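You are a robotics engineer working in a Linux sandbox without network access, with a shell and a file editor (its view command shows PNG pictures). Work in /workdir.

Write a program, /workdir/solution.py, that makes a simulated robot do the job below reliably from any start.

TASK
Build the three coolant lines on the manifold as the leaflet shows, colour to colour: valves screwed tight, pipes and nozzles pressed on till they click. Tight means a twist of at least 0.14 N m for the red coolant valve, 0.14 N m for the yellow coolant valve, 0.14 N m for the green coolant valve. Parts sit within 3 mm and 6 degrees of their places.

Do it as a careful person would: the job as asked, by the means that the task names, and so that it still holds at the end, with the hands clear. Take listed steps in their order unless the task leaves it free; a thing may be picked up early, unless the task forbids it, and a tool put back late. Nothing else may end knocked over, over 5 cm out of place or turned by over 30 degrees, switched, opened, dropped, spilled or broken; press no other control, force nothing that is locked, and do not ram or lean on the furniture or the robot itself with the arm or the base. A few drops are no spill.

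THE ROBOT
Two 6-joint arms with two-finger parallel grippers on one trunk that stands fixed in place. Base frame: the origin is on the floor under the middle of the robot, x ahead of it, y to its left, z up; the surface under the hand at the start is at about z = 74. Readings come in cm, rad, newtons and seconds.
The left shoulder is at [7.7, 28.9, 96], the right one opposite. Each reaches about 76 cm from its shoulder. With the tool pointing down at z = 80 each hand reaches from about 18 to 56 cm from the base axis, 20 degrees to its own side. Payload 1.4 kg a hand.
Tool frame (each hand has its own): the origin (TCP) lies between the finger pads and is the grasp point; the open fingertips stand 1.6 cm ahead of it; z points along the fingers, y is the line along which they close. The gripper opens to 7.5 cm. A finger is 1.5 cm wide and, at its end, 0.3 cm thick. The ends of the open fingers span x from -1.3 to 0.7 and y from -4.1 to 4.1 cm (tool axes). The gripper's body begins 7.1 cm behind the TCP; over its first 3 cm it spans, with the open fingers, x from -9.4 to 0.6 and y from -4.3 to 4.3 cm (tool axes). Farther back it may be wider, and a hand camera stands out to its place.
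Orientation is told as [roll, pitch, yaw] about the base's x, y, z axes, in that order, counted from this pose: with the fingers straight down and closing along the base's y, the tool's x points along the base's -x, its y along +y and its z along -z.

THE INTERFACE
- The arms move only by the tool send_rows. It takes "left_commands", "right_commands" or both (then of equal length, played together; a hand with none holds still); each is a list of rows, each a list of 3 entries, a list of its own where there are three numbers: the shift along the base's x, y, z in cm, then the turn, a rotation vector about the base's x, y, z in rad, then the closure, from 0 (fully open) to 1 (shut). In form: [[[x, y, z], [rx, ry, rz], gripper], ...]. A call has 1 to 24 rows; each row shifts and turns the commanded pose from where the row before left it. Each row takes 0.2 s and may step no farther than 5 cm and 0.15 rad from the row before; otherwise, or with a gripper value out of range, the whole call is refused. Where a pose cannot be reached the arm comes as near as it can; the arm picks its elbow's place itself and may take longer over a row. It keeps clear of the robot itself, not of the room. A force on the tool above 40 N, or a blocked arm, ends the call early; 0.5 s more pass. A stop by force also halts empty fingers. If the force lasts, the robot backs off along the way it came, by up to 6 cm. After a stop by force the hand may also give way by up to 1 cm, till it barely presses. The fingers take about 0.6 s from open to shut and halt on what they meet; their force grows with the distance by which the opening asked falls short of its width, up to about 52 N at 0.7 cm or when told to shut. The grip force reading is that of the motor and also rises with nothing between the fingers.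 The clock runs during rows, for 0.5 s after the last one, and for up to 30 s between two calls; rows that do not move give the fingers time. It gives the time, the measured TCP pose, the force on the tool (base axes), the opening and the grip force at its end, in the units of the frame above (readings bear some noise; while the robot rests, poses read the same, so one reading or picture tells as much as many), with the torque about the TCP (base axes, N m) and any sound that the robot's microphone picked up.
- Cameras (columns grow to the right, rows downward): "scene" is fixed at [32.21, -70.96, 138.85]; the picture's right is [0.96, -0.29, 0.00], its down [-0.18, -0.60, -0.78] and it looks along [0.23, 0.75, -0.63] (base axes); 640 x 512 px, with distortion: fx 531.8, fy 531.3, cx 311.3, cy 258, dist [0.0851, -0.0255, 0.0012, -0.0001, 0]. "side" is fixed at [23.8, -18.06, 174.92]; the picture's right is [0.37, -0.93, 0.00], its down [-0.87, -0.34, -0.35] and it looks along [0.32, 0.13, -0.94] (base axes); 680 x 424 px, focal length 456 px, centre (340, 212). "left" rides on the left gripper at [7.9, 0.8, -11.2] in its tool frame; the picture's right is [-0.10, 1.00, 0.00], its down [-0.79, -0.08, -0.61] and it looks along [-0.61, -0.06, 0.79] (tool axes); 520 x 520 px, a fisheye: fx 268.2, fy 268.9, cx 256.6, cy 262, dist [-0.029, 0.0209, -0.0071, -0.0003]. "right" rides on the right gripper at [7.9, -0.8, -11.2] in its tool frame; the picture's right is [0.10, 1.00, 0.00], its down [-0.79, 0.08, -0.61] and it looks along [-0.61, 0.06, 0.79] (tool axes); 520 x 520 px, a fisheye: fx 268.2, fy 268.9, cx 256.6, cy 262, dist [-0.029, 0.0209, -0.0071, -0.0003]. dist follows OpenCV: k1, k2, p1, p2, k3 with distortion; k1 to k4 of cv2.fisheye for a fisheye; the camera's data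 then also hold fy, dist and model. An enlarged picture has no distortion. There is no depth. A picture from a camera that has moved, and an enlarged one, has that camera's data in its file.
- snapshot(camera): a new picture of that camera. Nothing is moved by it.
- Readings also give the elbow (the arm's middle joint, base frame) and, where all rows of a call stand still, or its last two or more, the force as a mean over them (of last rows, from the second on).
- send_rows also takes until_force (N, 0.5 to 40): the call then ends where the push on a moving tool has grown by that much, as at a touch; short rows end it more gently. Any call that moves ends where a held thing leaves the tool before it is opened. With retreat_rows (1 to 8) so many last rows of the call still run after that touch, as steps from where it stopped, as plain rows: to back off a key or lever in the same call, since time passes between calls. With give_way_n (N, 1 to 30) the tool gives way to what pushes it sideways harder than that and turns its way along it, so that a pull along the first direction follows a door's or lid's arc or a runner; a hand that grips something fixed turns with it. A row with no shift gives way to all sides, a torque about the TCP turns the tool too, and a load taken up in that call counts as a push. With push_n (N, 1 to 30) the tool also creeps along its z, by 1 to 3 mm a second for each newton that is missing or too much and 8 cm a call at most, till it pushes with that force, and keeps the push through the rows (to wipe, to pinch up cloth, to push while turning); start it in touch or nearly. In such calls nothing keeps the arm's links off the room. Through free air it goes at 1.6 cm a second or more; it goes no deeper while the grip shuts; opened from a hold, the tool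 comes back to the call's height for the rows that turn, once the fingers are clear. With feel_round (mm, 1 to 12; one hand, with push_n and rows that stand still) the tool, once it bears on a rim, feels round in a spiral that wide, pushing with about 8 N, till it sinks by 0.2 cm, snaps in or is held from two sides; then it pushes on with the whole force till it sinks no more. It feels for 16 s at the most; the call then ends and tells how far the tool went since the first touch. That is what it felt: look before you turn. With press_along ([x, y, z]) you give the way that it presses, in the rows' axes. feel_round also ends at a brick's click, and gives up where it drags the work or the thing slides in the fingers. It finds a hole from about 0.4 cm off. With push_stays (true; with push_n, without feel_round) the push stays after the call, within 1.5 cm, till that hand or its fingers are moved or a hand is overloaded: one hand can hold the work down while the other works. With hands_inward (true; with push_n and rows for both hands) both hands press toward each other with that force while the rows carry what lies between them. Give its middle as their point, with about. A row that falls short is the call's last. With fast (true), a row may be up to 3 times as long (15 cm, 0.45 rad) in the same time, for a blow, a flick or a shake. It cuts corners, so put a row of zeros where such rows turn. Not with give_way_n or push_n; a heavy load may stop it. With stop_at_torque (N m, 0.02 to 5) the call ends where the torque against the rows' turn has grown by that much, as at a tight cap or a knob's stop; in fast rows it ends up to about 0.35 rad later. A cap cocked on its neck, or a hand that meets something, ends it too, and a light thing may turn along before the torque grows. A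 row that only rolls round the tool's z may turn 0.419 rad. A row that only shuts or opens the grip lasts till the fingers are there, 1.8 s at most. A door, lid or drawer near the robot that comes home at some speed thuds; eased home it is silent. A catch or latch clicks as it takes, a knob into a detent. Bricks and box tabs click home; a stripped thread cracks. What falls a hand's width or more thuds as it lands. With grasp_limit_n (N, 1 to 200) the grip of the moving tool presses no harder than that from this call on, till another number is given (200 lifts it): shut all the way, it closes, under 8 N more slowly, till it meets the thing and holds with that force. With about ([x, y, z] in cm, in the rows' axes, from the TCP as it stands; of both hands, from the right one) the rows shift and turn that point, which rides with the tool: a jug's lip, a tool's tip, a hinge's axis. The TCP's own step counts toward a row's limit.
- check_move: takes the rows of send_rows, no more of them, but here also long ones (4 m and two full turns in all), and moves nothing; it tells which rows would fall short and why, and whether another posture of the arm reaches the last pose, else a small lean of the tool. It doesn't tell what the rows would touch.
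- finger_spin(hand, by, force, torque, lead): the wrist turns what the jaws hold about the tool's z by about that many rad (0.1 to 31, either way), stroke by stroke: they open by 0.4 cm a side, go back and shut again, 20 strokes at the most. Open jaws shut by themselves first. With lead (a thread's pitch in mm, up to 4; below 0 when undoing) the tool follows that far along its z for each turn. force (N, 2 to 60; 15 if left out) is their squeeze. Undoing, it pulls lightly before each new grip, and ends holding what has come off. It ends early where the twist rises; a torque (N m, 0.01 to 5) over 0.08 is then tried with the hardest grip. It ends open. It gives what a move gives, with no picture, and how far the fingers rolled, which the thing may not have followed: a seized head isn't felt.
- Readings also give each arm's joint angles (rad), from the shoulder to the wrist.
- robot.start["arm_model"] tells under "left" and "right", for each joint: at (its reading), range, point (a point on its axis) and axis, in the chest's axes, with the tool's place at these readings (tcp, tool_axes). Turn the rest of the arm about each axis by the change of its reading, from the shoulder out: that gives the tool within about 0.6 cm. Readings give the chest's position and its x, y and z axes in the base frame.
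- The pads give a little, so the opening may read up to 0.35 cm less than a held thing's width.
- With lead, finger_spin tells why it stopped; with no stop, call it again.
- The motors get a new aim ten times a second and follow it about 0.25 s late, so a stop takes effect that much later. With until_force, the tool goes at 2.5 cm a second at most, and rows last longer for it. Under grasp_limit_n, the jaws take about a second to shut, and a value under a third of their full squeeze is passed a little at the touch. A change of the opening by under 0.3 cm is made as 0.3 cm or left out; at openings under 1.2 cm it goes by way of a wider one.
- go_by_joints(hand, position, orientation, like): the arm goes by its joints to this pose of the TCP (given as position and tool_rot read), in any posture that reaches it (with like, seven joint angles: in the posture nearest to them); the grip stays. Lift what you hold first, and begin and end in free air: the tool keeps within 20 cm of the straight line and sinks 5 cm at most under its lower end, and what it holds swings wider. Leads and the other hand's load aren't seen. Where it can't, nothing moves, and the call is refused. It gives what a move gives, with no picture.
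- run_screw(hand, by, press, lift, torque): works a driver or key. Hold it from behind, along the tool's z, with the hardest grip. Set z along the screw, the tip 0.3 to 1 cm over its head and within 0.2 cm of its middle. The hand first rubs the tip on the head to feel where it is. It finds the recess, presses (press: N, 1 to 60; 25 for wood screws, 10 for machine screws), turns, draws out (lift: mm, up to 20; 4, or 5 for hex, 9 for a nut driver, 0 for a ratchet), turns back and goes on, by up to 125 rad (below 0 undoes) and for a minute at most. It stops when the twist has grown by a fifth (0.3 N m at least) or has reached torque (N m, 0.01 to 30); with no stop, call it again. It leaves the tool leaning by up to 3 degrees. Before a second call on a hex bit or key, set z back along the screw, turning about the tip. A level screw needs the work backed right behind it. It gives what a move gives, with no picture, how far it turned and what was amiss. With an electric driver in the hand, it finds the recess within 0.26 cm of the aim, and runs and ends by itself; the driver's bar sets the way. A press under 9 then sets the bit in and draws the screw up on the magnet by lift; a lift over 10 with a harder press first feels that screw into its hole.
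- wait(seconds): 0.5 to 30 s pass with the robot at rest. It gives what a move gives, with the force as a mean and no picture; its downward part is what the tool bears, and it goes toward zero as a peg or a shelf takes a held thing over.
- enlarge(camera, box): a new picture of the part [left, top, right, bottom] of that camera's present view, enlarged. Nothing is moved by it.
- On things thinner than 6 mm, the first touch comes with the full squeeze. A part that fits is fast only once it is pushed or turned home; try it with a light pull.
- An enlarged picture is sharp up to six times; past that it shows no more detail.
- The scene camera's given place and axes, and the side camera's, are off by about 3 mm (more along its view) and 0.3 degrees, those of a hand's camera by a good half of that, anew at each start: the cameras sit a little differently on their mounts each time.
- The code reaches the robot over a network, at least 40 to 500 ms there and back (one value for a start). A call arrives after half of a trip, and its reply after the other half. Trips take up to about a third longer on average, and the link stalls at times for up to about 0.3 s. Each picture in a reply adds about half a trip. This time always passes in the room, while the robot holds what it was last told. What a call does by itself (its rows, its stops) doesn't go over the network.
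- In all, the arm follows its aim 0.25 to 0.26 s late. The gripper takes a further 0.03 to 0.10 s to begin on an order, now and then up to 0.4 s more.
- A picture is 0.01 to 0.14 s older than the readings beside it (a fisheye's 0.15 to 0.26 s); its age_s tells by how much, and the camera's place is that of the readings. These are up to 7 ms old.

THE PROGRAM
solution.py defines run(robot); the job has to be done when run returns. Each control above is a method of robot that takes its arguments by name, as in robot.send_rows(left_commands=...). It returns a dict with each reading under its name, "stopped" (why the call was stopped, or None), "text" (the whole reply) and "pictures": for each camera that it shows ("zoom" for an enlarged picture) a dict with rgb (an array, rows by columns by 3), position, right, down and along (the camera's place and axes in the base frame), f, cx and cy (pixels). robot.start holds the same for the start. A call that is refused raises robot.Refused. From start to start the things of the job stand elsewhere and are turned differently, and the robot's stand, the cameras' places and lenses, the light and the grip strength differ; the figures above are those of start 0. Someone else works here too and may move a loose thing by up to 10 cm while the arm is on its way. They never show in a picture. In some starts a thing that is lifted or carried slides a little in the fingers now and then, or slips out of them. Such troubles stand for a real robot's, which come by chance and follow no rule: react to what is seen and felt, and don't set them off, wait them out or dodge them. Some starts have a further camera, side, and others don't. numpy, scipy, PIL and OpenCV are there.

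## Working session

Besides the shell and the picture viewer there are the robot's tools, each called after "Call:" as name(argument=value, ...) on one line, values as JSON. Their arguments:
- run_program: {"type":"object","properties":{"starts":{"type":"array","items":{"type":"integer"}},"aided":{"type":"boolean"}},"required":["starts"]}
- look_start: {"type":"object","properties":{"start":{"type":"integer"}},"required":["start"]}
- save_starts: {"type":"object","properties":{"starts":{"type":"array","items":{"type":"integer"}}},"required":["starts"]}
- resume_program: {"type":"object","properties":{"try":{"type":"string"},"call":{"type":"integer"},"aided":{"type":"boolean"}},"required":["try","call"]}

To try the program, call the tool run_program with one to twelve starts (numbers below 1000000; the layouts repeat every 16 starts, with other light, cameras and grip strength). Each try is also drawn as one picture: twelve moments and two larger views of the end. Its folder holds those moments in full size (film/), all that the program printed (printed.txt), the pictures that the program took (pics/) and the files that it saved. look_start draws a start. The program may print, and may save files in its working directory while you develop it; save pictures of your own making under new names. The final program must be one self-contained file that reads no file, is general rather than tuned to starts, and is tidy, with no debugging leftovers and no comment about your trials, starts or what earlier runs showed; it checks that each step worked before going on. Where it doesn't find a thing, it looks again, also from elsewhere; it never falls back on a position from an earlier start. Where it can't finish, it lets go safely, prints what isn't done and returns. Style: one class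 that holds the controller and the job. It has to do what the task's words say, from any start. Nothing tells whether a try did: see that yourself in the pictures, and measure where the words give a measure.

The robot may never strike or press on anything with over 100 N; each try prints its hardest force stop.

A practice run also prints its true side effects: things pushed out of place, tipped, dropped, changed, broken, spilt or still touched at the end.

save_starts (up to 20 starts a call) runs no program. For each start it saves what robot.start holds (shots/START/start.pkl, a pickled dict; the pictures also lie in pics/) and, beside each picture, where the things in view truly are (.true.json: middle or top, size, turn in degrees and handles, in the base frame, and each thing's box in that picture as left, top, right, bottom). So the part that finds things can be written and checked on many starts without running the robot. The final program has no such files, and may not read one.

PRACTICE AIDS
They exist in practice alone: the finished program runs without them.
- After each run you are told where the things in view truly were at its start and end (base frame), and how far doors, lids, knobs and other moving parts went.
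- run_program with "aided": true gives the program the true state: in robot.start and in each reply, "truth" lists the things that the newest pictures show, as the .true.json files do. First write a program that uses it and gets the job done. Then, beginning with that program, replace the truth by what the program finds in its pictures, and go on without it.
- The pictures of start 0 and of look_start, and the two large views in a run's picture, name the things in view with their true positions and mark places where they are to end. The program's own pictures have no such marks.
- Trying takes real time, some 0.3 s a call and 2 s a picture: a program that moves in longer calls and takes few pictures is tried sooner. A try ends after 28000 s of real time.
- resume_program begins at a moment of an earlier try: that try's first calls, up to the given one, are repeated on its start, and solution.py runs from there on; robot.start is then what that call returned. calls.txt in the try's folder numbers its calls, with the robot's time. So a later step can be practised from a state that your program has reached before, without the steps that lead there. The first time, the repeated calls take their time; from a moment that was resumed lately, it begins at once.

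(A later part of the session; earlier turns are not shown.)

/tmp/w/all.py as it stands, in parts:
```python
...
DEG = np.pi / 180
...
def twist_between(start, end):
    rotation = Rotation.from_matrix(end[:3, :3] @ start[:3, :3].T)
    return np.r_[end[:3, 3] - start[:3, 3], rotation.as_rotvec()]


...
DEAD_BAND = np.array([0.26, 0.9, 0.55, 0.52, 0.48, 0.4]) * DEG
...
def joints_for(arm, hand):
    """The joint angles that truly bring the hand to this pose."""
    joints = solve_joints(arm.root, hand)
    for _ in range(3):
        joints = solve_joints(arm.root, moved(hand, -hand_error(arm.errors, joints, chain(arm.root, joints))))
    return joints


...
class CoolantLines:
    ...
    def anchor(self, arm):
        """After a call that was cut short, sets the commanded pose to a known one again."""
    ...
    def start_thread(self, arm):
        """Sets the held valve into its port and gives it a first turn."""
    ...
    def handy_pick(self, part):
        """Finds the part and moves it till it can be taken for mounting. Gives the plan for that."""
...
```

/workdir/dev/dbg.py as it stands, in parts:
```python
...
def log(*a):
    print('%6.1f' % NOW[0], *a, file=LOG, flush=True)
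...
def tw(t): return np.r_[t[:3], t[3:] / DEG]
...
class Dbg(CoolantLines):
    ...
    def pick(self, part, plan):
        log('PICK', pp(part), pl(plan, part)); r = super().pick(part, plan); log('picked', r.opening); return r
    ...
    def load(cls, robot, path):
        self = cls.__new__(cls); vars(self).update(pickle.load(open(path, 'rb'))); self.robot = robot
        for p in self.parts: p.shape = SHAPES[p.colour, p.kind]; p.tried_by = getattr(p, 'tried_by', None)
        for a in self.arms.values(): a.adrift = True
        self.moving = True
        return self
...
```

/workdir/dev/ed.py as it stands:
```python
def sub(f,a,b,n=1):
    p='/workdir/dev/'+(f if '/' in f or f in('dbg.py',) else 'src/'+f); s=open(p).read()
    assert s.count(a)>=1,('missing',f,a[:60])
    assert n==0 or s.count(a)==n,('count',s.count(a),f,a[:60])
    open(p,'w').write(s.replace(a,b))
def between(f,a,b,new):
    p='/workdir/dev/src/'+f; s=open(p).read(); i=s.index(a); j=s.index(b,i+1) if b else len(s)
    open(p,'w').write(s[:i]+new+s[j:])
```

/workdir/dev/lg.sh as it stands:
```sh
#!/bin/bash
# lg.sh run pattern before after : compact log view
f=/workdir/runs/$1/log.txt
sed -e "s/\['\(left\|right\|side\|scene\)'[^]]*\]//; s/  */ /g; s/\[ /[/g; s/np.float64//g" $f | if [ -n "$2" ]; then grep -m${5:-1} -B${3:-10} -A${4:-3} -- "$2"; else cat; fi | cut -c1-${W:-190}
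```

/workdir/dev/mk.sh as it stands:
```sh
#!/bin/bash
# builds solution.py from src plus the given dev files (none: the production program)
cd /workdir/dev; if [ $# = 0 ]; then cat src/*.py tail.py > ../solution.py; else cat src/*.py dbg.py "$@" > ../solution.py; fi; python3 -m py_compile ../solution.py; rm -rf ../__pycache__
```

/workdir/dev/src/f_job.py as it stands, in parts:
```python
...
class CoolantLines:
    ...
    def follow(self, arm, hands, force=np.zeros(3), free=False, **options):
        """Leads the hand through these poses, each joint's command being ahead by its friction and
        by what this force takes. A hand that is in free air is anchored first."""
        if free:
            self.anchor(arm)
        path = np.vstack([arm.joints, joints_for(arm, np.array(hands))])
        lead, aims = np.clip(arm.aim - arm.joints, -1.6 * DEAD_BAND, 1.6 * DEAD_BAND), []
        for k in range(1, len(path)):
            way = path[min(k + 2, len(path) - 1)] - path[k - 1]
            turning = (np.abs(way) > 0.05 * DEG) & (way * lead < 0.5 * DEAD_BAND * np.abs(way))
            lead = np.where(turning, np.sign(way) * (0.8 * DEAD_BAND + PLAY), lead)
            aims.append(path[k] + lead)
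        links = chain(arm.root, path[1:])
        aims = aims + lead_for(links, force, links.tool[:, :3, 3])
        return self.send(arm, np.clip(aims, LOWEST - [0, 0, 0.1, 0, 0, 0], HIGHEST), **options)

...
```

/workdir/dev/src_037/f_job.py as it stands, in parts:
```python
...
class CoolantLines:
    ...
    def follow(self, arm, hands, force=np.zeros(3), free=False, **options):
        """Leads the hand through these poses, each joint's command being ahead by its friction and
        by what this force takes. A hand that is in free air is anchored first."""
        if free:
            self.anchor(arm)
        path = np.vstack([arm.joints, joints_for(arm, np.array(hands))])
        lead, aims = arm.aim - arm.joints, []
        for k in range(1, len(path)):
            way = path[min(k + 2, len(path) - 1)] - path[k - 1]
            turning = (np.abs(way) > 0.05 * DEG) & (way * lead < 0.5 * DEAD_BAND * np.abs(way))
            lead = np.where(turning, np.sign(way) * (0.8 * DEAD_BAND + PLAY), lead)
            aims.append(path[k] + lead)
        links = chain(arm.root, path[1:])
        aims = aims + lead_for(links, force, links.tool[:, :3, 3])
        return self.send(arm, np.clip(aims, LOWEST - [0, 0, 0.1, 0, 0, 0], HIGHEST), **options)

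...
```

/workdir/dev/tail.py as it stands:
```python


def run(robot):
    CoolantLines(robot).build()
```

Call:
run_program(starts=[165,166,171,173,174,175,179,183,185,177])

```text
start 165: the program ran to its end; ended at 1899 s after 1323 calls; force stops 0; side effects: none; picture: runs/043_start165/film.png
truly, at the start (base frame, cm): red coolant valve middle [52.7, 12.7, 77.5], turned 162.0 degrees; short jointed pipe middle [61.7, -31.5, 75.2], turned -148.0 degrees; red needle nozzle middle [63.7, -8.0, 74.9], turned 69.0 degrees; yellow coolant valve middle [39.8, 11.2, 75.2], turned 149.0 degrees; long jointed pipe middle [52.5, -27.4, 81.1], turned -90.0 degrees; yellow wide nozzle middle [56.3, -8.8, 75.1], turned -19.0 degrees; green coolant valve middle [46.6, 21.8, 75.2], turned 54.0 degrees; medium jointed pipe middle [52.5, -34.0, 80.1], turned -90.0 degrees; green shower nozzle middle [61.3, 19.5, 75.4], turned -162.0 degrees
truly, at the end (base frame, cm): red coolant valve middle [50.1, 0.3, 79.9], turned 160.0 degrees; short jointed pipe middle [28.9, -1.6, 75.2], turned 152.0 degrees; red needle nozzle middle [34.8, -23.1, 74.9], turned -61.0 degrees; yellow coolant valve middle [49.9, -7.2, 79.9], turned -161.0 degrees; long jointed pipe middle [50.0, -7.5, 87.8], turned -147.0 degrees; yellow wide nozzle middle [50.0, -7.5, 94.5], turned 68.0 degrees; green coolant valve middle [50.3, -14.8, 79.9], turned 135.0 degrees; medium jointed pipe middle [50.0, -15.0, 86.8], turned -122.0 degrees; green shower nozzle middle [50.0, -15.0, 92.8], turned -163.0 degrees
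The yellow valve: the hand does not get to it.
The red pipe: the hand does not get to it.
The red pipe: the hand does not get to it.
The red pipe: the hand does not get to it.
The red pipe: the hand does not get to it.
The red pipe: the hand does not get to it.
The red pipe: the hand does not get to it.
The green nozzle: it can not be mounted with this grip.
Not done: the red pipe is not mounted.
Not done: the red nozzle is not mounted.

start 166: the program ran to its end; ended at 1869 s after 1061 calls; force stops 0; side effects: none; picture: runs/043_start166/film.png
truly, at the start (base frame, cm): red coolant valve middle [64.4, 19.3, 75.2], turned -129.0 degrees; short jointed pipe middle [58.9, -30.3, 75.2], turned -55.0 degrees; red needle nozzle middle [57.2, -24.6, 74.9], turned -6.0 degrees; yellow coolant valve middle [43.7, -10.7, 75.5], turned 169.0 degrees; long jointed pipe middle [52.5, -37.4, 81.1], turned -90.0 degrees; yellow wide nozzle middle [57.5, -19.1, 75.1], turned -132.0 degrees; green coolant valve middle [36.2, 15.5, 75.2], turned 121.0 degrees; medium jointed pipe middle [52.5, -44.0, 80.1], turned -90.0 degrees; green shower nozzle middle [46.6, -0.3, 75.4], turned -131.0 degrees; leaflet middle [76.9, -20.6, 87.3], turned -81.0 degrees
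truly, at the end (base frame, cm): red coolant valve middle [50.1, -9.7, 79.9], turned 169.0 degrees; short jointed pipe middle [50.0, -10.0, 85.8], turned -170.0 degrees; red needle nozzle middle [50.1, -10.0, 91.4], turned -166.0 degrees; yellow coolant valve middle [49.6, -17.4, 79.9], turned -110.0 degrees; long jointed pipe middle [50.0, -17.5, 87.8], turned -126.0 degrees; yellow wide nozzle middle [50.0, -17.5, 94.5], turned -147.0 degrees; green coolant valve middle [50.0, -24.6, 79.9], turned 178.0 degrees; medium jointed pipe middle [50.0, -25.0, 86.8], turned -138.0 degrees; green shower nozzle middle [50.0, -25.0, 92.7], turned 161.0 degrees
The red nozzle: it can not be gripped as it lies.
The red valve: it is no longer where it was seen.

start 171: the program ran to its end; ended at 2129 s after 1297 calls; force stops 0; side effects: none; picture: runs/043_start171/film.png
truly, at the start (base frame, cm): red coolant valve middle [71.5, 30.4, 75.2], turned -88.0 degrees; short jointed pipe middle [68.5, -34.2, 75.2], turned 77.0 degrees; red needle nozzle middle [43.2, 4.2, 74.9], turned 67.0 degrees; yellow coolant valve middle [61.5, 1.1, 75.2], turned 119.0 degrees; long jointed pipe middle [52.5, -22.4, 81.1], turned -90.0 degrees; yellow wide nozzle middle [63.0, 35.9, 75.1], turned -139.0 degrees; green coolant valve middle [34.5, 22.3, 75.2], turned -166.0 degrees; medium jointed pipe middle [52.5, -29.0, 80.1], turned -90.0 degrees; green shower nozzle middle [43.9, 39.3, 75.4], turned 110.0 degrees
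truly, at the end (base frame, cm): red coolant valve middle [49.6, 4.9, 79.9], turned -79.0 degrees; short jointed pipe middle [50.0, 5.0, 85.8], turned -56.0 degrees; red needle nozzle middle [50.0, 5.0, 91.3], turned 98.0 degrees; yellow coolant valve middle [50.2, -2.2, 79.9], turned 156.0 degrees; long jointed pipe middle [50.0, -2.5, 87.8], turned -125.0 degrees; yellow wide nozzle middle [50.0, -2.5, 94.6], turned 154.0 degrees; green coolant valve middle [50.2, -9.7, 79.9], turned 139.0 degrees; medium jointed pipe middle [50.0, -10.0, 86.8], turned -116.0 degrees; green shower nozzle middle [50.0, -10.1, 92.8], turned 170.0 degrees
The red pipe: it can not be gripped as it lies.
The yellow valve: the fingers missed it.
The green nozzle: the hand does not get to it.
The green nozzle: the hand does not get to it.

start 173: the program ran to its end; ended at 1447 s after 1134 calls; force stops 0; side effects: none; picture: runs/043_start173/film.png
truly, at the start (base frame, cm): red coolant valve middle [54.0, 32.6, 75.2], turned -147.0 degrees; short jointed pipe middle [42.9, -44.1, 75.2], turned -52.0 degrees; red needle nozzle middle [58.1, 3.2, 74.9], turned 61.0 degrees; yellow coolant valve middle [77.4, 21.8, 75.2], turned 176.0 degrees; long jointed pipe middle [52.5, -27.4, 81.1], turned -90.0 degrees; yellow wide nozzle middle [32.9, 7.5, 75.1], turned 2.0 degrees; green coolant valve middle [47.7, 22.8, 75.5], turned 169.0 degrees; medium jointed pipe middle [52.5, -34.0, 80.1], turned -90.0 degrees; green shower nozzle middle [61.7, -15.8, 75.4], turned 98.0 degrees
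truly, at the end (base frame, cm): red coolant valve middle [50.2, 0.3, 79.9], turned 150.0 degrees; short jointed pipe middle [50.0, 0.0, 85.8], turned -140.0 degrees; red needle nozzle middle [50.0, 0.0, 91.4], turned 174.0 degrees; yellow coolant valve middle [50.1, -7.2, 79.9], turned 169.0 degrees; long jointed pipe middle [50.0, -7.5, 87.8], turned -128.0 degrees; yellow wide nozzle middle [50.0, -7.5, 94.5], turned 150.0 degrees; green coolant valve middle [49.9, -14.7, 79.9], turned -166.0 degrees; medium jointed pipe middle [50.0, -15.0, 86.8], turned -132.0 degrees; green shower nozzle middle [50.0, -15.1, 92.8], turned 146.0 degrees
The yellow valve: it can not be gripped as it lies.

start 174: the program ran to its end; ended at 1794 s after 1104 calls; force stops 0; side effects: none; picture: runs/043_start174/film.png
truly, at the start (base frame, cm): red coolant valve middle [63.9, 44.7, 75.2], turned -128.0 degrees; short jointed pipe middle [32.6, -34.1, 75.2], turned 134.0 degrees; red needle nozzle middle [42.6, 23.5, 74.9], turned -122.0 degrees; yellow coolant valve middle [69.0, 32.5, 75.2], turned -21.0 degrees; long jointed pipe middle [52.5, -17.4, 81.1], turned -90.0 degrees; yellow wide nozzle middle [68.0, 24.9, 75.1], turned -38.0 degrees; green coolant valve middle [50.6, 40.5, 75.4], turned 90.0 degrees; medium jointed pipe middle [52.5, -24.0, 80.1], turned -90.0 degrees; green shower nozzle middle [57.4, 18.8, 75.4], turned -126.0 degrees
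truly, at the end (base frame, cm): red coolant valve middle [49.8, 10.3, 79.9], turned -142.0 degrees; short jointed pipe middle [50.0, 10.0, 85.8], turned -135.0 degrees; red needle nozzle middle [50.0, 10.0, 91.3], turned 161.0 degrees; yellow coolant valve middle [50.0, 2.9, 79.9], turned 178.0 degrees; long jointed pipe middle [50.0, 2.5, 87.8], turned -116.0 degrees; yellow wide nozzle middle [50.0, 2.5, 94.5], turned 134.0 degrees; green coolant valve middle [49.9, -4.7, 79.9], turned -162.0 degrees; medium jointed pipe middle [50.0, -5.0, 86.8], turned -119.0 degrees; green shower nozzle middle [50.0, -5.0, 92.7], turned -179.0 degrees

start 175: the program ran to its end; ended at 1697 s after 1212 calls; force stops 0; side effects: none; picture: runs/043_start175/film.png
truly, at the start (base frame, cm): red coolant valve middle [58.4, -8.5, 75.2], turned -152.0 degrees; short jointed pipe middle [59.2, -28.1, 75.2], turned -94.0 degrees; red needle nozzle middle [57.2, 13.2, 74.9], turned -103.0 degrees; yellow coolant valve middle [46.8, 16.9, 75.2], turned -19.0 degrees; long jointed pipe middle [52.5, -27.4, 81.1], turned -90.0 degrees; yellow wide nozzle middle [45.6, 30.9, 75.1], turned 92.0 degrees; green coolant valve middle [58.3, 24.4, 75.2], turned 165.0 degrees; medium jointed pipe middle [52.5, -34.0, 80.1], turned -90.0 degrees; green shower nozzle middle [56.8, -19.0, 75.3], turned 32.0 degrees
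truly, at the end (base frame, cm): red coolant valve middle [49.8, 0.3, 79.9], turned -152.0 degrees; short jointed pipe middle [50.0, 0.0, 85.8], turned 132.0 degrees; red needle nozzle middle [50.0, 0.0, 91.4], turned 131.0 degrees; yellow coolant valve middle [49.9, -7.2, 79.9], turned -163.0 degrees; long jointed pipe middle [50.0, -7.5, 87.8], turned -115.0 degrees; yellow wide nozzle middle [50.0, -7.5, 94.6], turned 157.0 degrees; green coolant valve middle [50.2, -14.7, 79.9], turned 139.0 degrees; medium jointed pipe middle [50.0, -15.0, 86.8], turned -123.0 degrees; green shower nozzle middle [50.0, -15.0, 92.8], turned 115.0 degrees

start 179: the program ran to its end; ended at 1426 s after 1012 calls; force stops 0; side effects: none; picture: runs/043_start179/film.png
truly, at the start (base frame, cm): red coolant valve middle [44.3, -27.6, 75.2], turned -139.0 degrees; short jointed pipe middle [2.7, -53.1, 75.2], turned -112.0 degrees; red needle nozzle middle [48.1, 2.9, 74.9], turned 111.0 degrees; yellow coolant valve middle [58.3, -23.6, 75.2], turned -40.0 degrees; long jointed pipe middle [21.3, -53.0, 81.1], turned -135.0 degrees; yellow wide nozzle middle [42.4, -8.3, 75.1], turned 145.0 degrees; green coolant valve middle [73.6, -37.7, 75.2], turned -85.0 degrees; medium jointed pipe middle [16.6, -57.6, 80.1], turned -135.0 degrees; green shower nozzle middle [35.3, -49.9, 75.4], turned -88.0 degrees; leaflet middle [52.1, -55.4, 87.3], turned -134.0 degrees
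truly, at the end (base frame, cm): red coolant valve middle [39.2, -31.6, 79.9], turned 126.0 degrees; short jointed pipe middle [38.9, -31.8, 85.8], turned -133.0 degrees; red needle nozzle middle [38.9, -31.9, 91.5], turned 126.0 degrees; yellow coolant valve middle [33.9, -36.9, 79.9], turned 122.0 degrees; long jointed pipe middle [33.6, -37.1, 87.8], turned 144.0 degrees; yellow wide nozzle middle [33.6, -37.1, 94.5], turned 151.0 degrees; green coolant valve middle [74.5, -37.7, 75.2], turned -104.0 degrees; medium jointed pipe middle [16.6, -57.6, 80.1], turned -135.0 degrees; green shower nozzle middle [28.9, -12.0, 75.4], turned 158.0 degrees
The green valve: it can not be gripped as it lies.
The green valve: no hand can get at it.
The green valve: no hand can get at it.
The green valve: no hand can get at it.
The green valve: no hand can get at it.
The green valve: no hand can get at it.
The green valve: no hand can get at it.
The green valve: no hand can get at it.
The green valve: no hand can get at it.
The yellow pipe: it slipped out of the fingers.
Not done: the green valve is not mounted.
Not done: the green pipe is not mounted.
Not done: the green nozzle is not mounted.

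start 183: the program ran to its end; ended at 1946 s after 1652 calls; force stops 0; side effects: none; picture: runs/043_start183/film.png
truly, at the start (base frame, cm): red coolant valve middle [55.0, 7.3, 75.5], turned 74.0 degrees; short jointed pipe middle [47.2, -31.1, 75.6], turned 106.0 degrees; red needle nozzle middle [34.9, 18.5, 74.9], turned -122.0 degrees; yellow coolant valve middle [79.3, 23.5, 75.2], turned -13.0 degrees; long jointed pipe middle [52.5, -27.4, 81.1], turned -90.0 degrees; yellow wide nozzle middle [68.0, 26.2, 75.1], turned -76.0 degrees; green coolant valve middle [68.6, 17.7, 75.2], turned -120.0 degrees; medium jointed pipe middle [52.5, -34.0, 80.1], turned -90.0 degrees; green shower nozzle middle [58.5, 24.9, 75.4], turned -128.0 degrees
truly, at the end (base frame, cm): red coolant valve middle [49.8, 0.3, 79.9], turned -142.0 degrees; short jointed pipe middle [50.0, 0.0, 85.8], turned 128.0 degrees; red needle nozzle middle [34.9, 18.5, 74.9], turned -122.0 degrees; yellow coolant valve middle [50.2, -7.2, 79.9], turned 138.0 degrees; long jointed pipe middle [50.0, -7.5, 87.8], turned -59.0 degrees; yellow wide nozzle middle [50.0, -7.5, 94.6], turned -20.0 degrees; green coolant valve middle [35.2, 31.9, 75.2], turned 44.0 degrees; medium jointed pipe middle [52.5, -34.0, 80.1], turned -90.0 degrees; green shower nozzle middle [32.2, -14.1, 75.3], turned -79.0 degrees
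The yellow nozzle: it can not be gripped as it lies.
The green valve: the hand does not get to it.
The yellow valve: the hand does not get to it.
The green valve: the hand does not get to it.
The green valve: the hand does not get to it.
The green valve: the hand does not get to it.
The green valve: the hand does not get to it.
The green valve: the hand does not get to it.
The red pipe: the hand does not get to it.
The red pipe: the hand does not get to it.
The red pipe: the hand does not get to it.
The red nozzle: the hand does not get to it.
The red nozzle: the hand does not get to it.
The red nozzle: the hand does not get to it.
The red nozzle: the hand does not get to it.
The red nozzle: the hand does not get to it.
The red nozzle: the hand does not get to it.
Not done: the green valve is not mounted.
Not done: the green pipe is not mounted.
Not done: the red nozzle is not mounted.
Not done: the green nozzle is not mounted.

start 185: the program ran to its end; ended at 1752 s after 1417 calls; force stops 0; side effects: none; picture: runs/043_start185/film.png
truly, at the start (base frame, cm): red coolant valve middle [48.3, 7.5, 75.5], turned -80.0 degrees; short jointed pipe middle [56.1, -38.4, 75.9], turned 4.0 degrees; red needle nozzle middle [59.6, -0.8, 74.9], turned -120.0 degrees; yellow coolant valve middle [44.7, -10.2, 75.2], turned 8.0 degrees; long jointed pipe middle [52.5, -27.4, 81.1], turned -90.0 degrees; yellow wide nozzle middle [69.8, 13.4, 75.1], turned 117.0 degrees; green coolant valve middle [43.9, -5.3, 75.1], turned -146.0 degrees; medium jointed pipe middle [52.5, -34.0, 80.1], turned -90.0 degrees; green shower nozzle middle [78.4, 19.1, 75.4], turned 67.0 degrees
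truly, at the end (base frame, cm): red coolant valve middle [50.1, 0.4, 79.9], turned 172.0 degrees; short jointed pipe middle [50.0, 0.0, 85.8], turned -135.0 degrees; red needle nozzle middle [50.1, 0.0, 91.4], turned 100.0 degrees; yellow coolant valve middle [50.1, -7.2, 79.9], turned 159.0 degrees; long jointed pipe middle [50.0, -7.5, 87.8], turned -130.0 degrees; yellow wide nozzle middle [50.1, -7.5, 94.6], turned 32.0 degrees; green coolant valve middle [49.9, -14.7, 79.9], turned -161.0 degrees; medium jointed pipe middle [50.0, -15.0, 86.8], turned -124.0 degrees; green shower nozzle middle [50.0, -14.9, 92.8], turned -117.0 degrees
The green nozzle: it can not be gripped as it lies.
The green nozzle: it slipped out of the fingers.

start 177: the program ran to its end; ended at 1698 s after 1131 calls; force stops 0; side effects: none; picture: runs/043_start177/film.png
truly, at the start (base frame, cm): red coolant valve middle [68.0, 19.4, 75.2], turned -136.0 degrees; short jointed pipe middle [31.3, -21.7, 75.2], turned 72.0 degrees; red needle nozzle middle [48.1, 26.3, 74.9], turned 126.0 degrees; yellow coolant valve middle [60.4, -13.8, 75.2], turned 179.0 degrees; long jointed pipe middle [52.5, -27.4, 81.1], turned -90.0 degrees; yellow wide nozzle middle [55.9, 30.4, 75.1], turned 10.0 degrees; green coolant valve middle [36.7, 9.3, 75.2], turned -12.0 degrees; medium jointed pipe middle [52.5, -34.0, 80.1], turned -90.0 degrees; green shower nozzle middle [58.4, -0.1, 75.4], turned -80.0 degrees
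truly, at the end (base frame, cm): red coolant valve middle [49.7, 0.3, 79.9], turned -138.0 degrees; short jointed pipe middle [50.0, 0.0, 85.8], turned -151.0 degrees; red needle nozzle middle [50.0, 0.0, 91.3], turned 36.0 degrees; yellow coolant valve middle [49.9, -7.2, 79.9], turned -160.0 degrees; long jointed pipe middle [50.0, -7.5, 87.8], turned -128.0 degrees; yellow wide nozzle middle [50.0, -7.5, 94.6], turned -20.0 degrees; green coolant valve middle [50.2, -14.7, 79.9], turned 138.0 degrees; medium jointed pipe middle [50.0, -15.0, 86.8], turned -120.0 degrees; green shower nozzle middle [50.0, -15.0, 92.7], turned -123.0 degrees
The red nozzle: it can not be gripped as it lies.
The yellow valve: the fingers missed it.
The green nozzle: it slipped out of the fingers.
```

```bash
cd /workdir/dev; for s in 165 183 171; do echo == $s; W=200 ./lg.sh 043_start$s | grep -a -B4 "does not get to" | grep -a "settle\|INSERT\|replan\|call" | head -24; done; grep -a SAVED ../runs/043_start183/log.txt | tr '\n' ' ';grep -a SAVED ../runs/043_start165/log.txt | tr '\n' ' '
```

```text
== 165
1103.7 settle 8 [-0.11 -0.34 0.37 -0.57 -0.34 0.03]
1402.2 replan left cost 0.6 open 4.1 w 2.3 foot [4.56 -0. 2.11] slant 70 lean 20 q [-65. 59. 73. 63. -15. 57.]
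1413.7 settle 8 [-0.6 -0.03 -0.33 0.06 -0.53 -0.64]
1565.5 replan left cost 0.6 open 4.1 w 2.3 foot [4.56 0. 2.11] slant 70 lean 20 q [-65. 59. 73. 62. -15. 57.]
1576.8 settle 8 [-0.76 0.02 -0.49 0.02 -0.45 -0.61]
1597.6 replan left cost 0.6 open 4.1 w 2.3 foot [4.56 0. 2.11] slant 70 lean 20 q [-65. 59. 73. 63. -15. 57.]
1608.7 settle 8 [-0.57 -0.1 -0.09 -0.18 -0.34 -0.64]
1629.7 replan left cost 0.6 open 4.1 w 2.3 foot [4.56 0. 2.11] slant 70 lean 20 q [-65. 59. 73. 63. -15. 57.]
1641.0 settle 8 [-0.58 -0.02 -0.25 0.12 -0.61 -0.78]
1662.6 replan left cost 0.6 open 4.1 w 2.3 foot [4.56 0. 2.11] slant 70 lean 20 q [-65. 59. 73. 63. -15. 57.]
1674.0 settle 8 [-0.6 0.1 -0.48 0.21 -0.44 -0.59]
1696.1 replan left cost 0.6 open 4.1 w 2.3 foot [4.56 0. 2.11] slant 70 lean 20 q [-65. 59. 73. 63. -15. 57.]
1707.5 settle 8 [-0.51 -0.2 -0.13 -0.29 -0.66 -0.73]
== 183
 796.3 settle 8 [-0.41 -0.44 0.5 -0.43 -0.09 -0.13]
 919.1 settle 8 [-0.04 -0.19 0.5 -0.57 -0.26 0.01]
 967.1 INSERT green valve left lever 40 [-47. 52. 89. -26. -1. 1.]
 982.9 settle 8 [-0.21 -0.35 0.61 -0.75 -0.16 -0.21]
1347.7 replan left cost 1.8 open 5.0 w 3.2 foot [3.03 -0.44 2.2 ] slant 60 lean 31 q [-12. 52. 95. 55. -17. 31.]
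1357.4 settle 8 [-0.32 -0.15 0.4 0.35 0.2 0.58]
1375.8 replan left cost 1.9 open 5.0 w 3.2 foot [3.03 -0.44 2.2 ] slant 60 lean 30 q [-12. 52. 95. 55. -16. 31.]
1385.2 settle 8 [-0.03 -0.3 0.52 0.05 -0.54 0.62]
1404.1 replan left cost 1.8 open 5.0 w 3.2 foot [3.03 -0.44 2.2 ] slant 60 lean 30 q [-12. 52. 95. 55. -16. 31.]
1413.3 settle 8 [-0.09 -0.38 0.39 0.13 -0.69 0.61]
1463.5 settle 8 [-0.27 -0.39 0.54 -0.8 -0.02 0.09]
1493.4 replan left cost 0.8 open 4.1 w 2.3 foot [4.56 0. 2.36] slant 70 lean 20 q [-61. 55. 82. 57. -9. 29.]
1502.2 settle 8 [-0.42 -0.15 0.3 0.17 -0.03 0.71]
1577.5 replan left cost 0.8 open 4.1 w 2.3 foot [4.56 0. 2.36] slant 70 lean 20 q [-54. 60. 71. 61. -13. 40.]
1586.6 settle 8 [-0.47 -0.22 0.16 0.08 -0.08 0.85]
1622.1 INSERT red pipe left lever 40 [-36. 29. 126. -48. -2. 0.]
1637.2 settle 8 [-0.09 -0.33 0.67 -0.74 -0.43 -0.14]
1726.2 replan left cost 1.0 open 4.2 w 2.4 foot [0.89 -0. 1.11] slant 80 lean 23 q [-41. 37. 120. 28. -22. 69.]
1735.1 settle 8 [-0.67 -0.21 0.44 0.26 0.25 0.99]
1815.3 replan left cost 1.0 open 4.2 w 2.4 foot [0.89 0. 1.11] slant 80 lean 23 q [-41. 37. 120. 28. -22. 69.]
1824.2 settle 8 [-0.56 -0.09 0.35 0.28 0.22 0.85]
1844.2 replan left cost 0.9 open 4.2 w 2.4 foot [0.89 0. 0.86] slant 80 lean 23 q [-41. 37. 120. 28. -22. 69.]
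1853.0 settle 8 [-0.17 -0.35 0.38 -0.26 -0.16 0.66]
1872.9 replan left cost 1.0 open 4.2 w 2.4 foot [0.89 0. 1.11] slant 80 lean 23 q [-41. 37. 120. 28. -22. 69.]
== 171
1876.5 replan left cost 0.9 open 4.2 w 2.4 foot [0.89 0. 0.86] slant 80 lean 6 q [6. 45. 98. 40. -6. 77.]
1890.1 settle 8 [-0.55 0.06 -0. 0.19 -0.03 0.14]
1984.5 replan left cost 0.9 open 4.2 w 2.4 foot [0.89 -0. 0.86] slant 80 lean 6 q [6. 45. 98. 40. -6. 77.]
1998.0 settle 8 [-0.56 0.12 0.03 0.29 -0.17 0.31]
  90.6 SAVED 01 at call 54  133.3 SAVED 03 at call 94  184.1 SAVED 06 at call 137  226.3 SAVED 07 at call 175  279.8 SAVED 09 at call 224  381.6 SAVED 10 at call 314  450.3 SAVED 11 at call 377  744.8 SAVED 12 at call 570  812.5 SAVED 13 at call 629  937.5 SAVED 14 at call 762  999.1 SAVED 15 at call 817 1326.2 SAVED 16 at call 1066 1361.8 SAVED 17 at call 1095 1389.7 SAVED 18 at call 1122 1417.1 SAVED 19 at call 1149 1479.0 SAVED 20 at call 1207 1507.7 SAVED 21 at call 1234 1558.9 SAVED 22 at call 1291 1592.1 SAVED 23 at call 1319 1653.3 SAVED 24 at call 1376 1704.7 SAVED 25 at call 1429 1740.5 SAVED 26 at call 1458 1797.0 SAVED 27 at call 1516 1829.6 SAVED 28 at call 1544 1858.5 SAVED 29 at call 1571 1887.4 SAVED 30 at call 1598 1916.4 SAVED 31 at call 1625  102.5 SAVED 01 at call 55  152.7 SAVED 03 at call 96  249.1 SAVED 07 at call 166  295.6 SAVED 08 at call 203  342.3 SAVED 09 at call 240  392.8 SAVED 10 at call 280  701.7 SAVED 11 at call 466  998.3 SAVED 12 at call 634 1120.3 SAVED 13 at call 738 1377.3 SAVED 14 at call 885 1418.6 SAVED 15 at call 914 1484.6 SAVED 16 at call 971 1544.7 SAVED 17 at call 1022 1581.7 SAVED 18 at call 1050 1613.6 SAVED 19 at call 1077 1645.9 SAVED 20 at call 1104 1679.0 SAVED 21 at call 1131 1712.5 SAVED 22 at call 1158 1761.9 SAVED 23 at call 1202 1825.1 SAVED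 24 at call 1260 
```

```bash
cd /workdir/dev; python3 - <<'E'
from ed import *
sub('f_job.py',"lead, aims = np.clip(arm.aim - arm.joints, -1.6 * DEAD_BAND, 1.6 * DEAD_BAND), []","lead, aims = arm.aim - arm.joints, []")
E
cat > x32.py <<'E'
class V(Dbg):
    verbose = False
    def send(self, arm, aims, *a, **k):
        r = super().send(arm, aims, *a, **k)
        if self.verbose: log('s', len(aims), 'aim', np.round(arm.aim / DEG, 1), 'lead', (arm.aim - arm.motors) / DEG, 'dq', (joints_for(arm, self.goal) - arm.joints) / DEG, 'miss', tw(twist_between(arm.hand, self.goal)))
        return r
    def settle(self, arm, goal, *a, **k):
        self.verbose = True; self.goal = goal; log('goal', np.round(joints_for(arm, goal) / DEG, 1))
        try: super().settle(arm, goal, *a, **k)
        finally: self.verbose = False
@guarded
def run(robot):
    job = V.load(robot, '/workdir/runs/043_start183/state_16.pkl')
    part = job.part('green', 'valve')
    job.start_thread(job.pick(part, job.handy_pick(part)))
E
./mk.sh x32.py
```

```text
(no output)
```

Call:
resume_program(try="043_start183", call=1066)

```text
start 183: the program ran to its end; ended at 1390 s after 63 calls; force stops 0; side effects: none; picture: runs/044_start183/film.png
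truly, at the start (base frame, cm): red coolant valve middle [55.0, 7.3, 75.5], turned 74.0 degrees; short jointed pipe middle [47.2, -31.1, 75.6], turned 106.0 degrees; red needle nozzle middle [34.9, 18.5, 74.9], turned -122.0 degrees; yellow coolant valve middle [79.3, 23.5, 75.2], turned -13.0 degrees; long jointed pipe middle [52.5, -27.4, 81.1], turned -90.0 degrees; yellow wide nozzle middle [68.0, 26.2, 75.1], turned -76.0 degrees; green coolant valve middle [68.6, 17.7, 75.2], turned -120.0 degrees; medium jointed pipe middle [52.5, -34.0, 80.1], turned -90.0 degrees; green shower nozzle middle [58.5, 24.9, 75.4], turned -128.0 degrees
truly, at the end (base frame, cm): red coolant valve middle [49.8, 0.3, 79.9], turned -142.0 degrees; short jointed pipe middle [28.2, 3.8, 75.2], turned 179.0 degrees; red needle nozzle middle [34.9, 18.5, 74.9], turned -122.0 degrees; yellow coolant valve middle [50.2, -7.2, 79.9], turned 138.0 degrees; long jointed pipe middle [52.5, -27.4, 81.1], turned -90.0 degrees; yellow wide nozzle middle [22.8, -4.2, 75.1], turned -14.0 degrees; green coolant valve middle [50.3, -14.8, 80.3], turned 130.0 degrees; medium jointed pipe middle [52.5, -34.0, 80.1], turned -90.0 degrees; green shower nozzle middle [32.2, -14.1, 75.3], turned -79.0 degrees; leaflet middle [76.3, -9.6, 87.3], turned -91.0 degrees
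```

```bash
cd /workdir/dev; W=220 ./lg.sh 044_start183 | grep -v "measure\|grip open\|replan\|check_pl" | head -60
```

```text
1327.3 PICK green valve [-14.96 39.13 1.15] head -45 slope -1 sc 0.88 left cost 2.1 open 5.0 w 3.2 foot [3.03 -0.44 2.45] slant 60 lean 31 q [-12. 53. 95. 56. -17. 31.]
1354.4 goal [-11.7 48.5 95.1 59.1 -16.5 31. ]
1355.2 s 1 aim [-11.3 49. 94.6 58.4 -17. 30.6] lead [0.55 0.66 -0.56 -0.25 -0.33 -0.18] dq [0.34 0.25 -0.12 0.39 0.08 0.18] miss [-0.13 0.18 -0.02 -0.03 0.58 0.22]
1356.1 s 1 aim [-10.9 49.2 94.5 59.5 -16. 31.4] lead [0.34 0.32 -0.08 0.5 0.42 0.32] dq [-0.21 -0.38 0.54 0.08 0.03 -0. ] miss [-0.23 -0.06 0.13 0.03 0.23 -0.2 ]
1356.9 s 1 aim [-12. 47.7 95.6 59.6 -16. 31.4] lead [-0.35 -1.14 0.72 0.23 0.31 0.33] dq [-0.14 -0.42 0.28 -0.3 -0.13 0.01] miss [0.07 -0.05 0.11 0.02 -0.45 -0.2 ]
1356.9 settle 3 [0.07 -0.05 0.11 0.02 -0.45 -0.2 ]
1361.5 shut 3.17
1364.0 picked 3.17
1364.0 INSERT green valve left lever 60 [-51. 53. 84. -19. -20. -12.]
1371.9 goal [-50.6 50.8 83.2 -14.6 -18.9 -11.5]
1374.2 s 2 aim [-50. 51.5 82.5 -15.1 -18.4 -11.2] lead [0.42 0.75 -0.81 -1.23 0.55 0.71] dq [-0.07 0.04 -0.09 -0.84 0.17 0.4 ] miss [0.11 -0.27 0.25 -0.44 -0.64 -0.42]
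1375.0 s 1 aim [-51. 51.6 82.4 -15.9 -18.3 -10.8] lead [-0.23 0.77 -0.81 -0.65 0.39 0.5 ] dq [-0.01 0.01 0.02 0.57 -0.18 -0.2 ] miss [-0.1 0.15 -0.19 0.38 0.39 0.24]
1375.8 s 1 aim [-51. 51.6 82.4 -14.2 -19.4 -11.9] lead [-0.22 0.83 -0.78 0.44 -0.48 -0.45] dq [0.02 0.07 0.02 0.02 -0.1 -0.13] miss [0.01 0.06 -0.08 0.02 0.08 0.17]
1375.8 settle 3 [0.01 0.06 -0.08 0.02 0.08 0.17]
1384.0 down [-0.03 -0.03 0.39] [2.1 -0.5 0.3]
1384.8 down [-0.04 -0.06 0.4 ] [-0.3 1.3 0.8]
1384.8 inserted [-0.04 -0.06 0.4 ] [-0.3 1.3 0.8 0.09 -0.05 -0.03]
1388.7 call 62 send_rows ["left hand out of reach, approached as far as the arm can: row 1 (row 1: the arm can't take that pose from this posture; short by 0.0 cm and 0.105 rad)"]
```

```bash
cd /workdir/dev; W=150 ./lg.sh 043_start183 | grep -a "STEP\|call\|PICK\|INSERT\|TROUBLE" | grep -v SAVED | awk '$1<940' | sed 's/head.*sc ....//' | cut -c1-150
cat > x33.py <<'E'
def dither(job, arm):
    q = arm.aim.copy(); leads = []
    for s in (1, -1, 1, -1):
        job.send(arm, [q + s * 3 * DEG * k / 4 for k in range(1, 5)] + [q + s * 3 * DEG] * 3); leads.append(arm.aim - arm.motors)
    return np.mean(leads, 0) / DEG
@guarded
def run(robot):
    t = robot.start['time_s']; tag = '11' if t < 500 else '12' if t < 800 else '16'
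    job = Dbg.load(robot, '/workdir/runs/043_start183/state_%s.pkl' % tag)
    for a in job.arms.values(): a.adrift = False
    before = {a.name: dither(job, a) for a in job.arms.values()}
    for a in job.arms.values():
        a.adrift = True; job.anchor(a); after = dither(job, a); print(a.name, 'drift', before[a.name] - after, 'bias', after)
E
./mk.sh x33.py
```

```text
 90.6 STEP 1 handy_pick red nozzle [-15.09 25.87 0.92]  cpu 37
 90.6 STEP 2 handy_pick red pipe [-2.74 -23.6 1.62]  cpu 39
 90.6 PICK red pipe [-2.74 -23.6 1.62]  right cost 1.5 open 4.1 w 2.3 foot [-4.2 -0. 3.13] slant -60 lean 39 q [-5. 30. 132.
 133.3 STEP 3 handy_pick yellow pipe [2.52 -19.94 7.15]  cpu 49
 133.3 STEP 4 handy_pick green pipe [2.56 -26.58 6.1 ]  cpu 52
 133.3 STEP 5 handy_pick green nozzle [8.45 32.35 1.49]  cpu 54
 133.3 PICK green nozzle [8.45 32.35 1.49]  left cost 1.5 open 4.7 w 2.9 foot [3.1 0. -0.83] slant 110 lean 25 q [-8. 62. 61. 4
 184.1 STEP 6 handy_pick red valve [5.07 14.99 1.22]  cpu 62
 184.1 PICK red valve [5.07 14.99 1.22]  left cost 3.6 open 4.1 w 2.3 foot [-0.48 0. 1.32] slant -60 lean 30 q [-26. 57. 73. 1
 226.3 STEP 7 handy_pick yellow nozzle [18.04 33.75 1.09]  cpu 73
 226.3 PICK yellow nozzle [18.04 33.75 1.09]  left cost 5.4 open 4.2 w 2.4 foot [-0.39 0. 0.98] slant -100 lean 24 q [0. 66.
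 237.0 TROUBLE yellow nozzle RuntimeError('it can not be gripped as it lies')
 242.4 STEP 8 handy_pick green valve [18.84 25.5 1.29]  cpu 76
 243.6 PICK green valve [18.84 25.5 1.29]  left cost 2.2 open 5.0 w 3.2 foot [-2.3 0.44 2.98] slant -50 lean 40 q [-9. 68. 53.
 279.8 STEP 9 handy_pick yellow valve [28.97 31.11 1.34]  cpu 85
 337.1 PICK yellow valve [24.24 33.06 1.53]  left cost 3.7 open 7.4 w 5.6 foot [0. 2.8 0.7] slant 130 lean 50 q [-3. 73. 50.
 381.6 STEP 10 handy_pick yellow nozzle [18.03 33.91 0.97]  cpu 108
 406.4 PICK yellow nozzle [13.94 33.93 1.06]  left cost 2.4 open 4.2 w 2.4 foot [-0.39 0. 0.98] slant -100 lean 12 q [1. 66.
 450.3 STEP 11 mount red valve [-6.03 44.96 1.26]  cpu 122
 450.3 PICK red valve [-6.03 44.96 1.26]  left cost 2.2 open 4.2 w 2.4 foot [3.03 -0.06 2.45] slant 60 lean 30 q [-9. 46. 106.
 478.5 INSERT red valve left lever 120 [-38. 37. 121. -43. -7. -3.]
 728.2 call 557 send_rows STOP stopped in row 7 (right hand): the torque grew by the amount asked; the commanded pose is now the measured one ['stoppe
 744.8 STEP 12 mount green valve [-15.04 39. 1.25]  cpu 135
 745.9 PICK green valve [-15.04 39. 1.25]  left cost 1.0 open 5.0 w 3.2 foot [3.03 -0.44 2.45] slant 60 lean 30 q [30. 34. 132
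 776.2 INSERT green valve left lever 40 [-46. 52. 89. -26. 2. 1.]
 796.3 TROUBLE green valve RuntimeError('the hand does not get to it')
 812.5 STEP 13 mount yellow valve [-10.92 10.95 1.95]  cpu 143
 813.6 PICK yellow valve [-10.92 10.95 1.95]  left cost 1.9 open 4.8 w 3.0 foot [3.03 -0.33 1.95] slant 60 lean 31 q [-57. 6
 843.8 INSERT yellow valve left lever 40 [-47. 46. 102. -29. -24. -14.]
 919.1 TROUBLE yellow valve RuntimeError('the hand does not get to it')
 937.5 STEP 14 mount green valve [-14.96 39.06 1.22]  cpu 158
 938.6 PICK green valve [-14.96 39.06 1.22]  left cost 1.9 open 5.0 w 3.2 foot [3.03 -0.44 2.45] slant 60 lean 30 q [-12. 52.
```

Call:
resume_program(try="043_start183", call=1066)

```text
start 183: the program ran to its end; ended at 1365 s after 20 calls; force stops 0; side effects: none; picture: runs/045_start183/film.png
truly, at the start (base frame, cm): red coolant valve middle [55.0, 7.3, 75.5], turned 74.0 degrees; short jointed pipe middle [47.2, -31.1, 75.6], turned 106.0 degrees; red needle nozzle middle [34.9, 18.5, 74.9], turned -122.0 degrees; yellow coolant valve middle [79.3, 23.5, 75.2], turned -13.0 degrees; long jointed pipe middle [52.5, -27.4, 81.1], turned -90.0 degrees; yellow wide nozzle middle [68.0, 26.2, 75.1], turned -76.0 degrees; green coolant valve middle [68.6, 17.7, 75.2], turned -120.0 degrees; medium jointed pipe middle [52.5, -34.0, 80.1], turned -90.0 degrees; green shower nozzle middle [58.5, 24.9, 75.4], turned -128.0 degrees
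truly, at the end (base frame, cm): red coolant valve middle [49.8, 0.3, 79.9], turned -142.0 degrees; short jointed pipe middle [28.2, 3.8, 75.2], turned 179.0 degrees; red needle nozzle middle [34.9, 18.5, 74.9], turned -122.0 degrees; yellow coolant valve middle [50.2, -7.2, 79.9], turned 138.0 degrees; long jointed pipe middle [52.5, -27.4, 81.1], turned -90.0 degrees; yellow wide nozzle middle [22.8, -4.2, 75.1], turned -14.0 degrees; green coolant valve middle [35.3, 31.8, 75.2], turned 45.0 degrees; medium jointed pipe middle [52.5, -34.0, 80.1], turned -90.0 degrees; green shower nozzle middle [32.2, -14.1, 75.3], turned -79.0 degrees; leaflet middle [76.3, -9.6, 87.3], turned -91.0 degrees
right drift [ 0.03  0.05 -0.06  0.16 -0.   -0.08] bias [ 0.01  0.14 -0.62  0.21  0.02  0.17]
left drift [ 0.35 -1.59 -0.19  1.33  0.32 -0.61] bias [ 0.05 -0.09  0.03 -0.   -0.03  0.02]
```

Call:
resume_program(try="043_start183", call=377)

```text
start 183: the program ran to its end; ended at 490 s after 20 calls; force stops 0; side effects: none; picture: runs/046_start183/film.png
truly, at the start (base frame, cm): red coolant valve middle [55.0, 7.3, 75.5], turned 74.0 degrees; short jointed pipe middle [47.2, -31.1, 75.6], turned 106.0 degrees; red needle nozzle middle [34.9, 18.5, 74.9], turned -122.0 degrees; yellow coolant valve middle [79.3, 23.5, 75.2], turned -13.0 degrees; long jointed pipe middle [52.5, -27.4, 81.1], turned -90.0 degrees; yellow wide nozzle middle [68.0, 26.2, 75.1], turned -76.0 degrees; green coolant valve middle [68.6, 17.7, 75.2], turned -120.0 degrees; medium jointed pipe middle [52.5, -34.0, 80.1], turned -90.0 degrees; green shower nozzle middle [58.5, 24.9, 75.4], turned -128.0 degrees
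truly, at the end (base frame, cm): red coolant valve middle [44.5, 37.6, 75.5], turned -178.0 degrees; short jointed pipe middle [28.2, 3.8, 75.2], turned 179.0 degrees; red needle nozzle middle [34.9, 18.5, 74.9], turned -122.0 degrees; yellow coolant valve middle [39.5, 3.4, 75.1], turned -38.0 degrees; long jointed pipe middle [52.5, -27.4, 81.1], turned -90.0 degrees; yellow wide nozzle middle [22.8, -4.2, 75.1], turned -14.0 degrees; green coolant valve middle [34.9, 30.9, 75.2], turned -165.0 degrees; medium jointed pipe middle [52.5, -34.0, 80.1], turned -90.0 degrees; green shower nozzle middle [32.2, -14.1, 75.3], turned -79.0 degrees
right drift [-0.13  0.14  0.04 -0.11 -0.05 -0.02] bias [ 0.11 -0.08 -0.07  0.01  0.02  0.15]
left drift [-0.04  0.22 -0.4   0.38 -0.06  0.05] bias [-0.04 -0.25 -0.05 -0.15 -0.04 -0.05]
```

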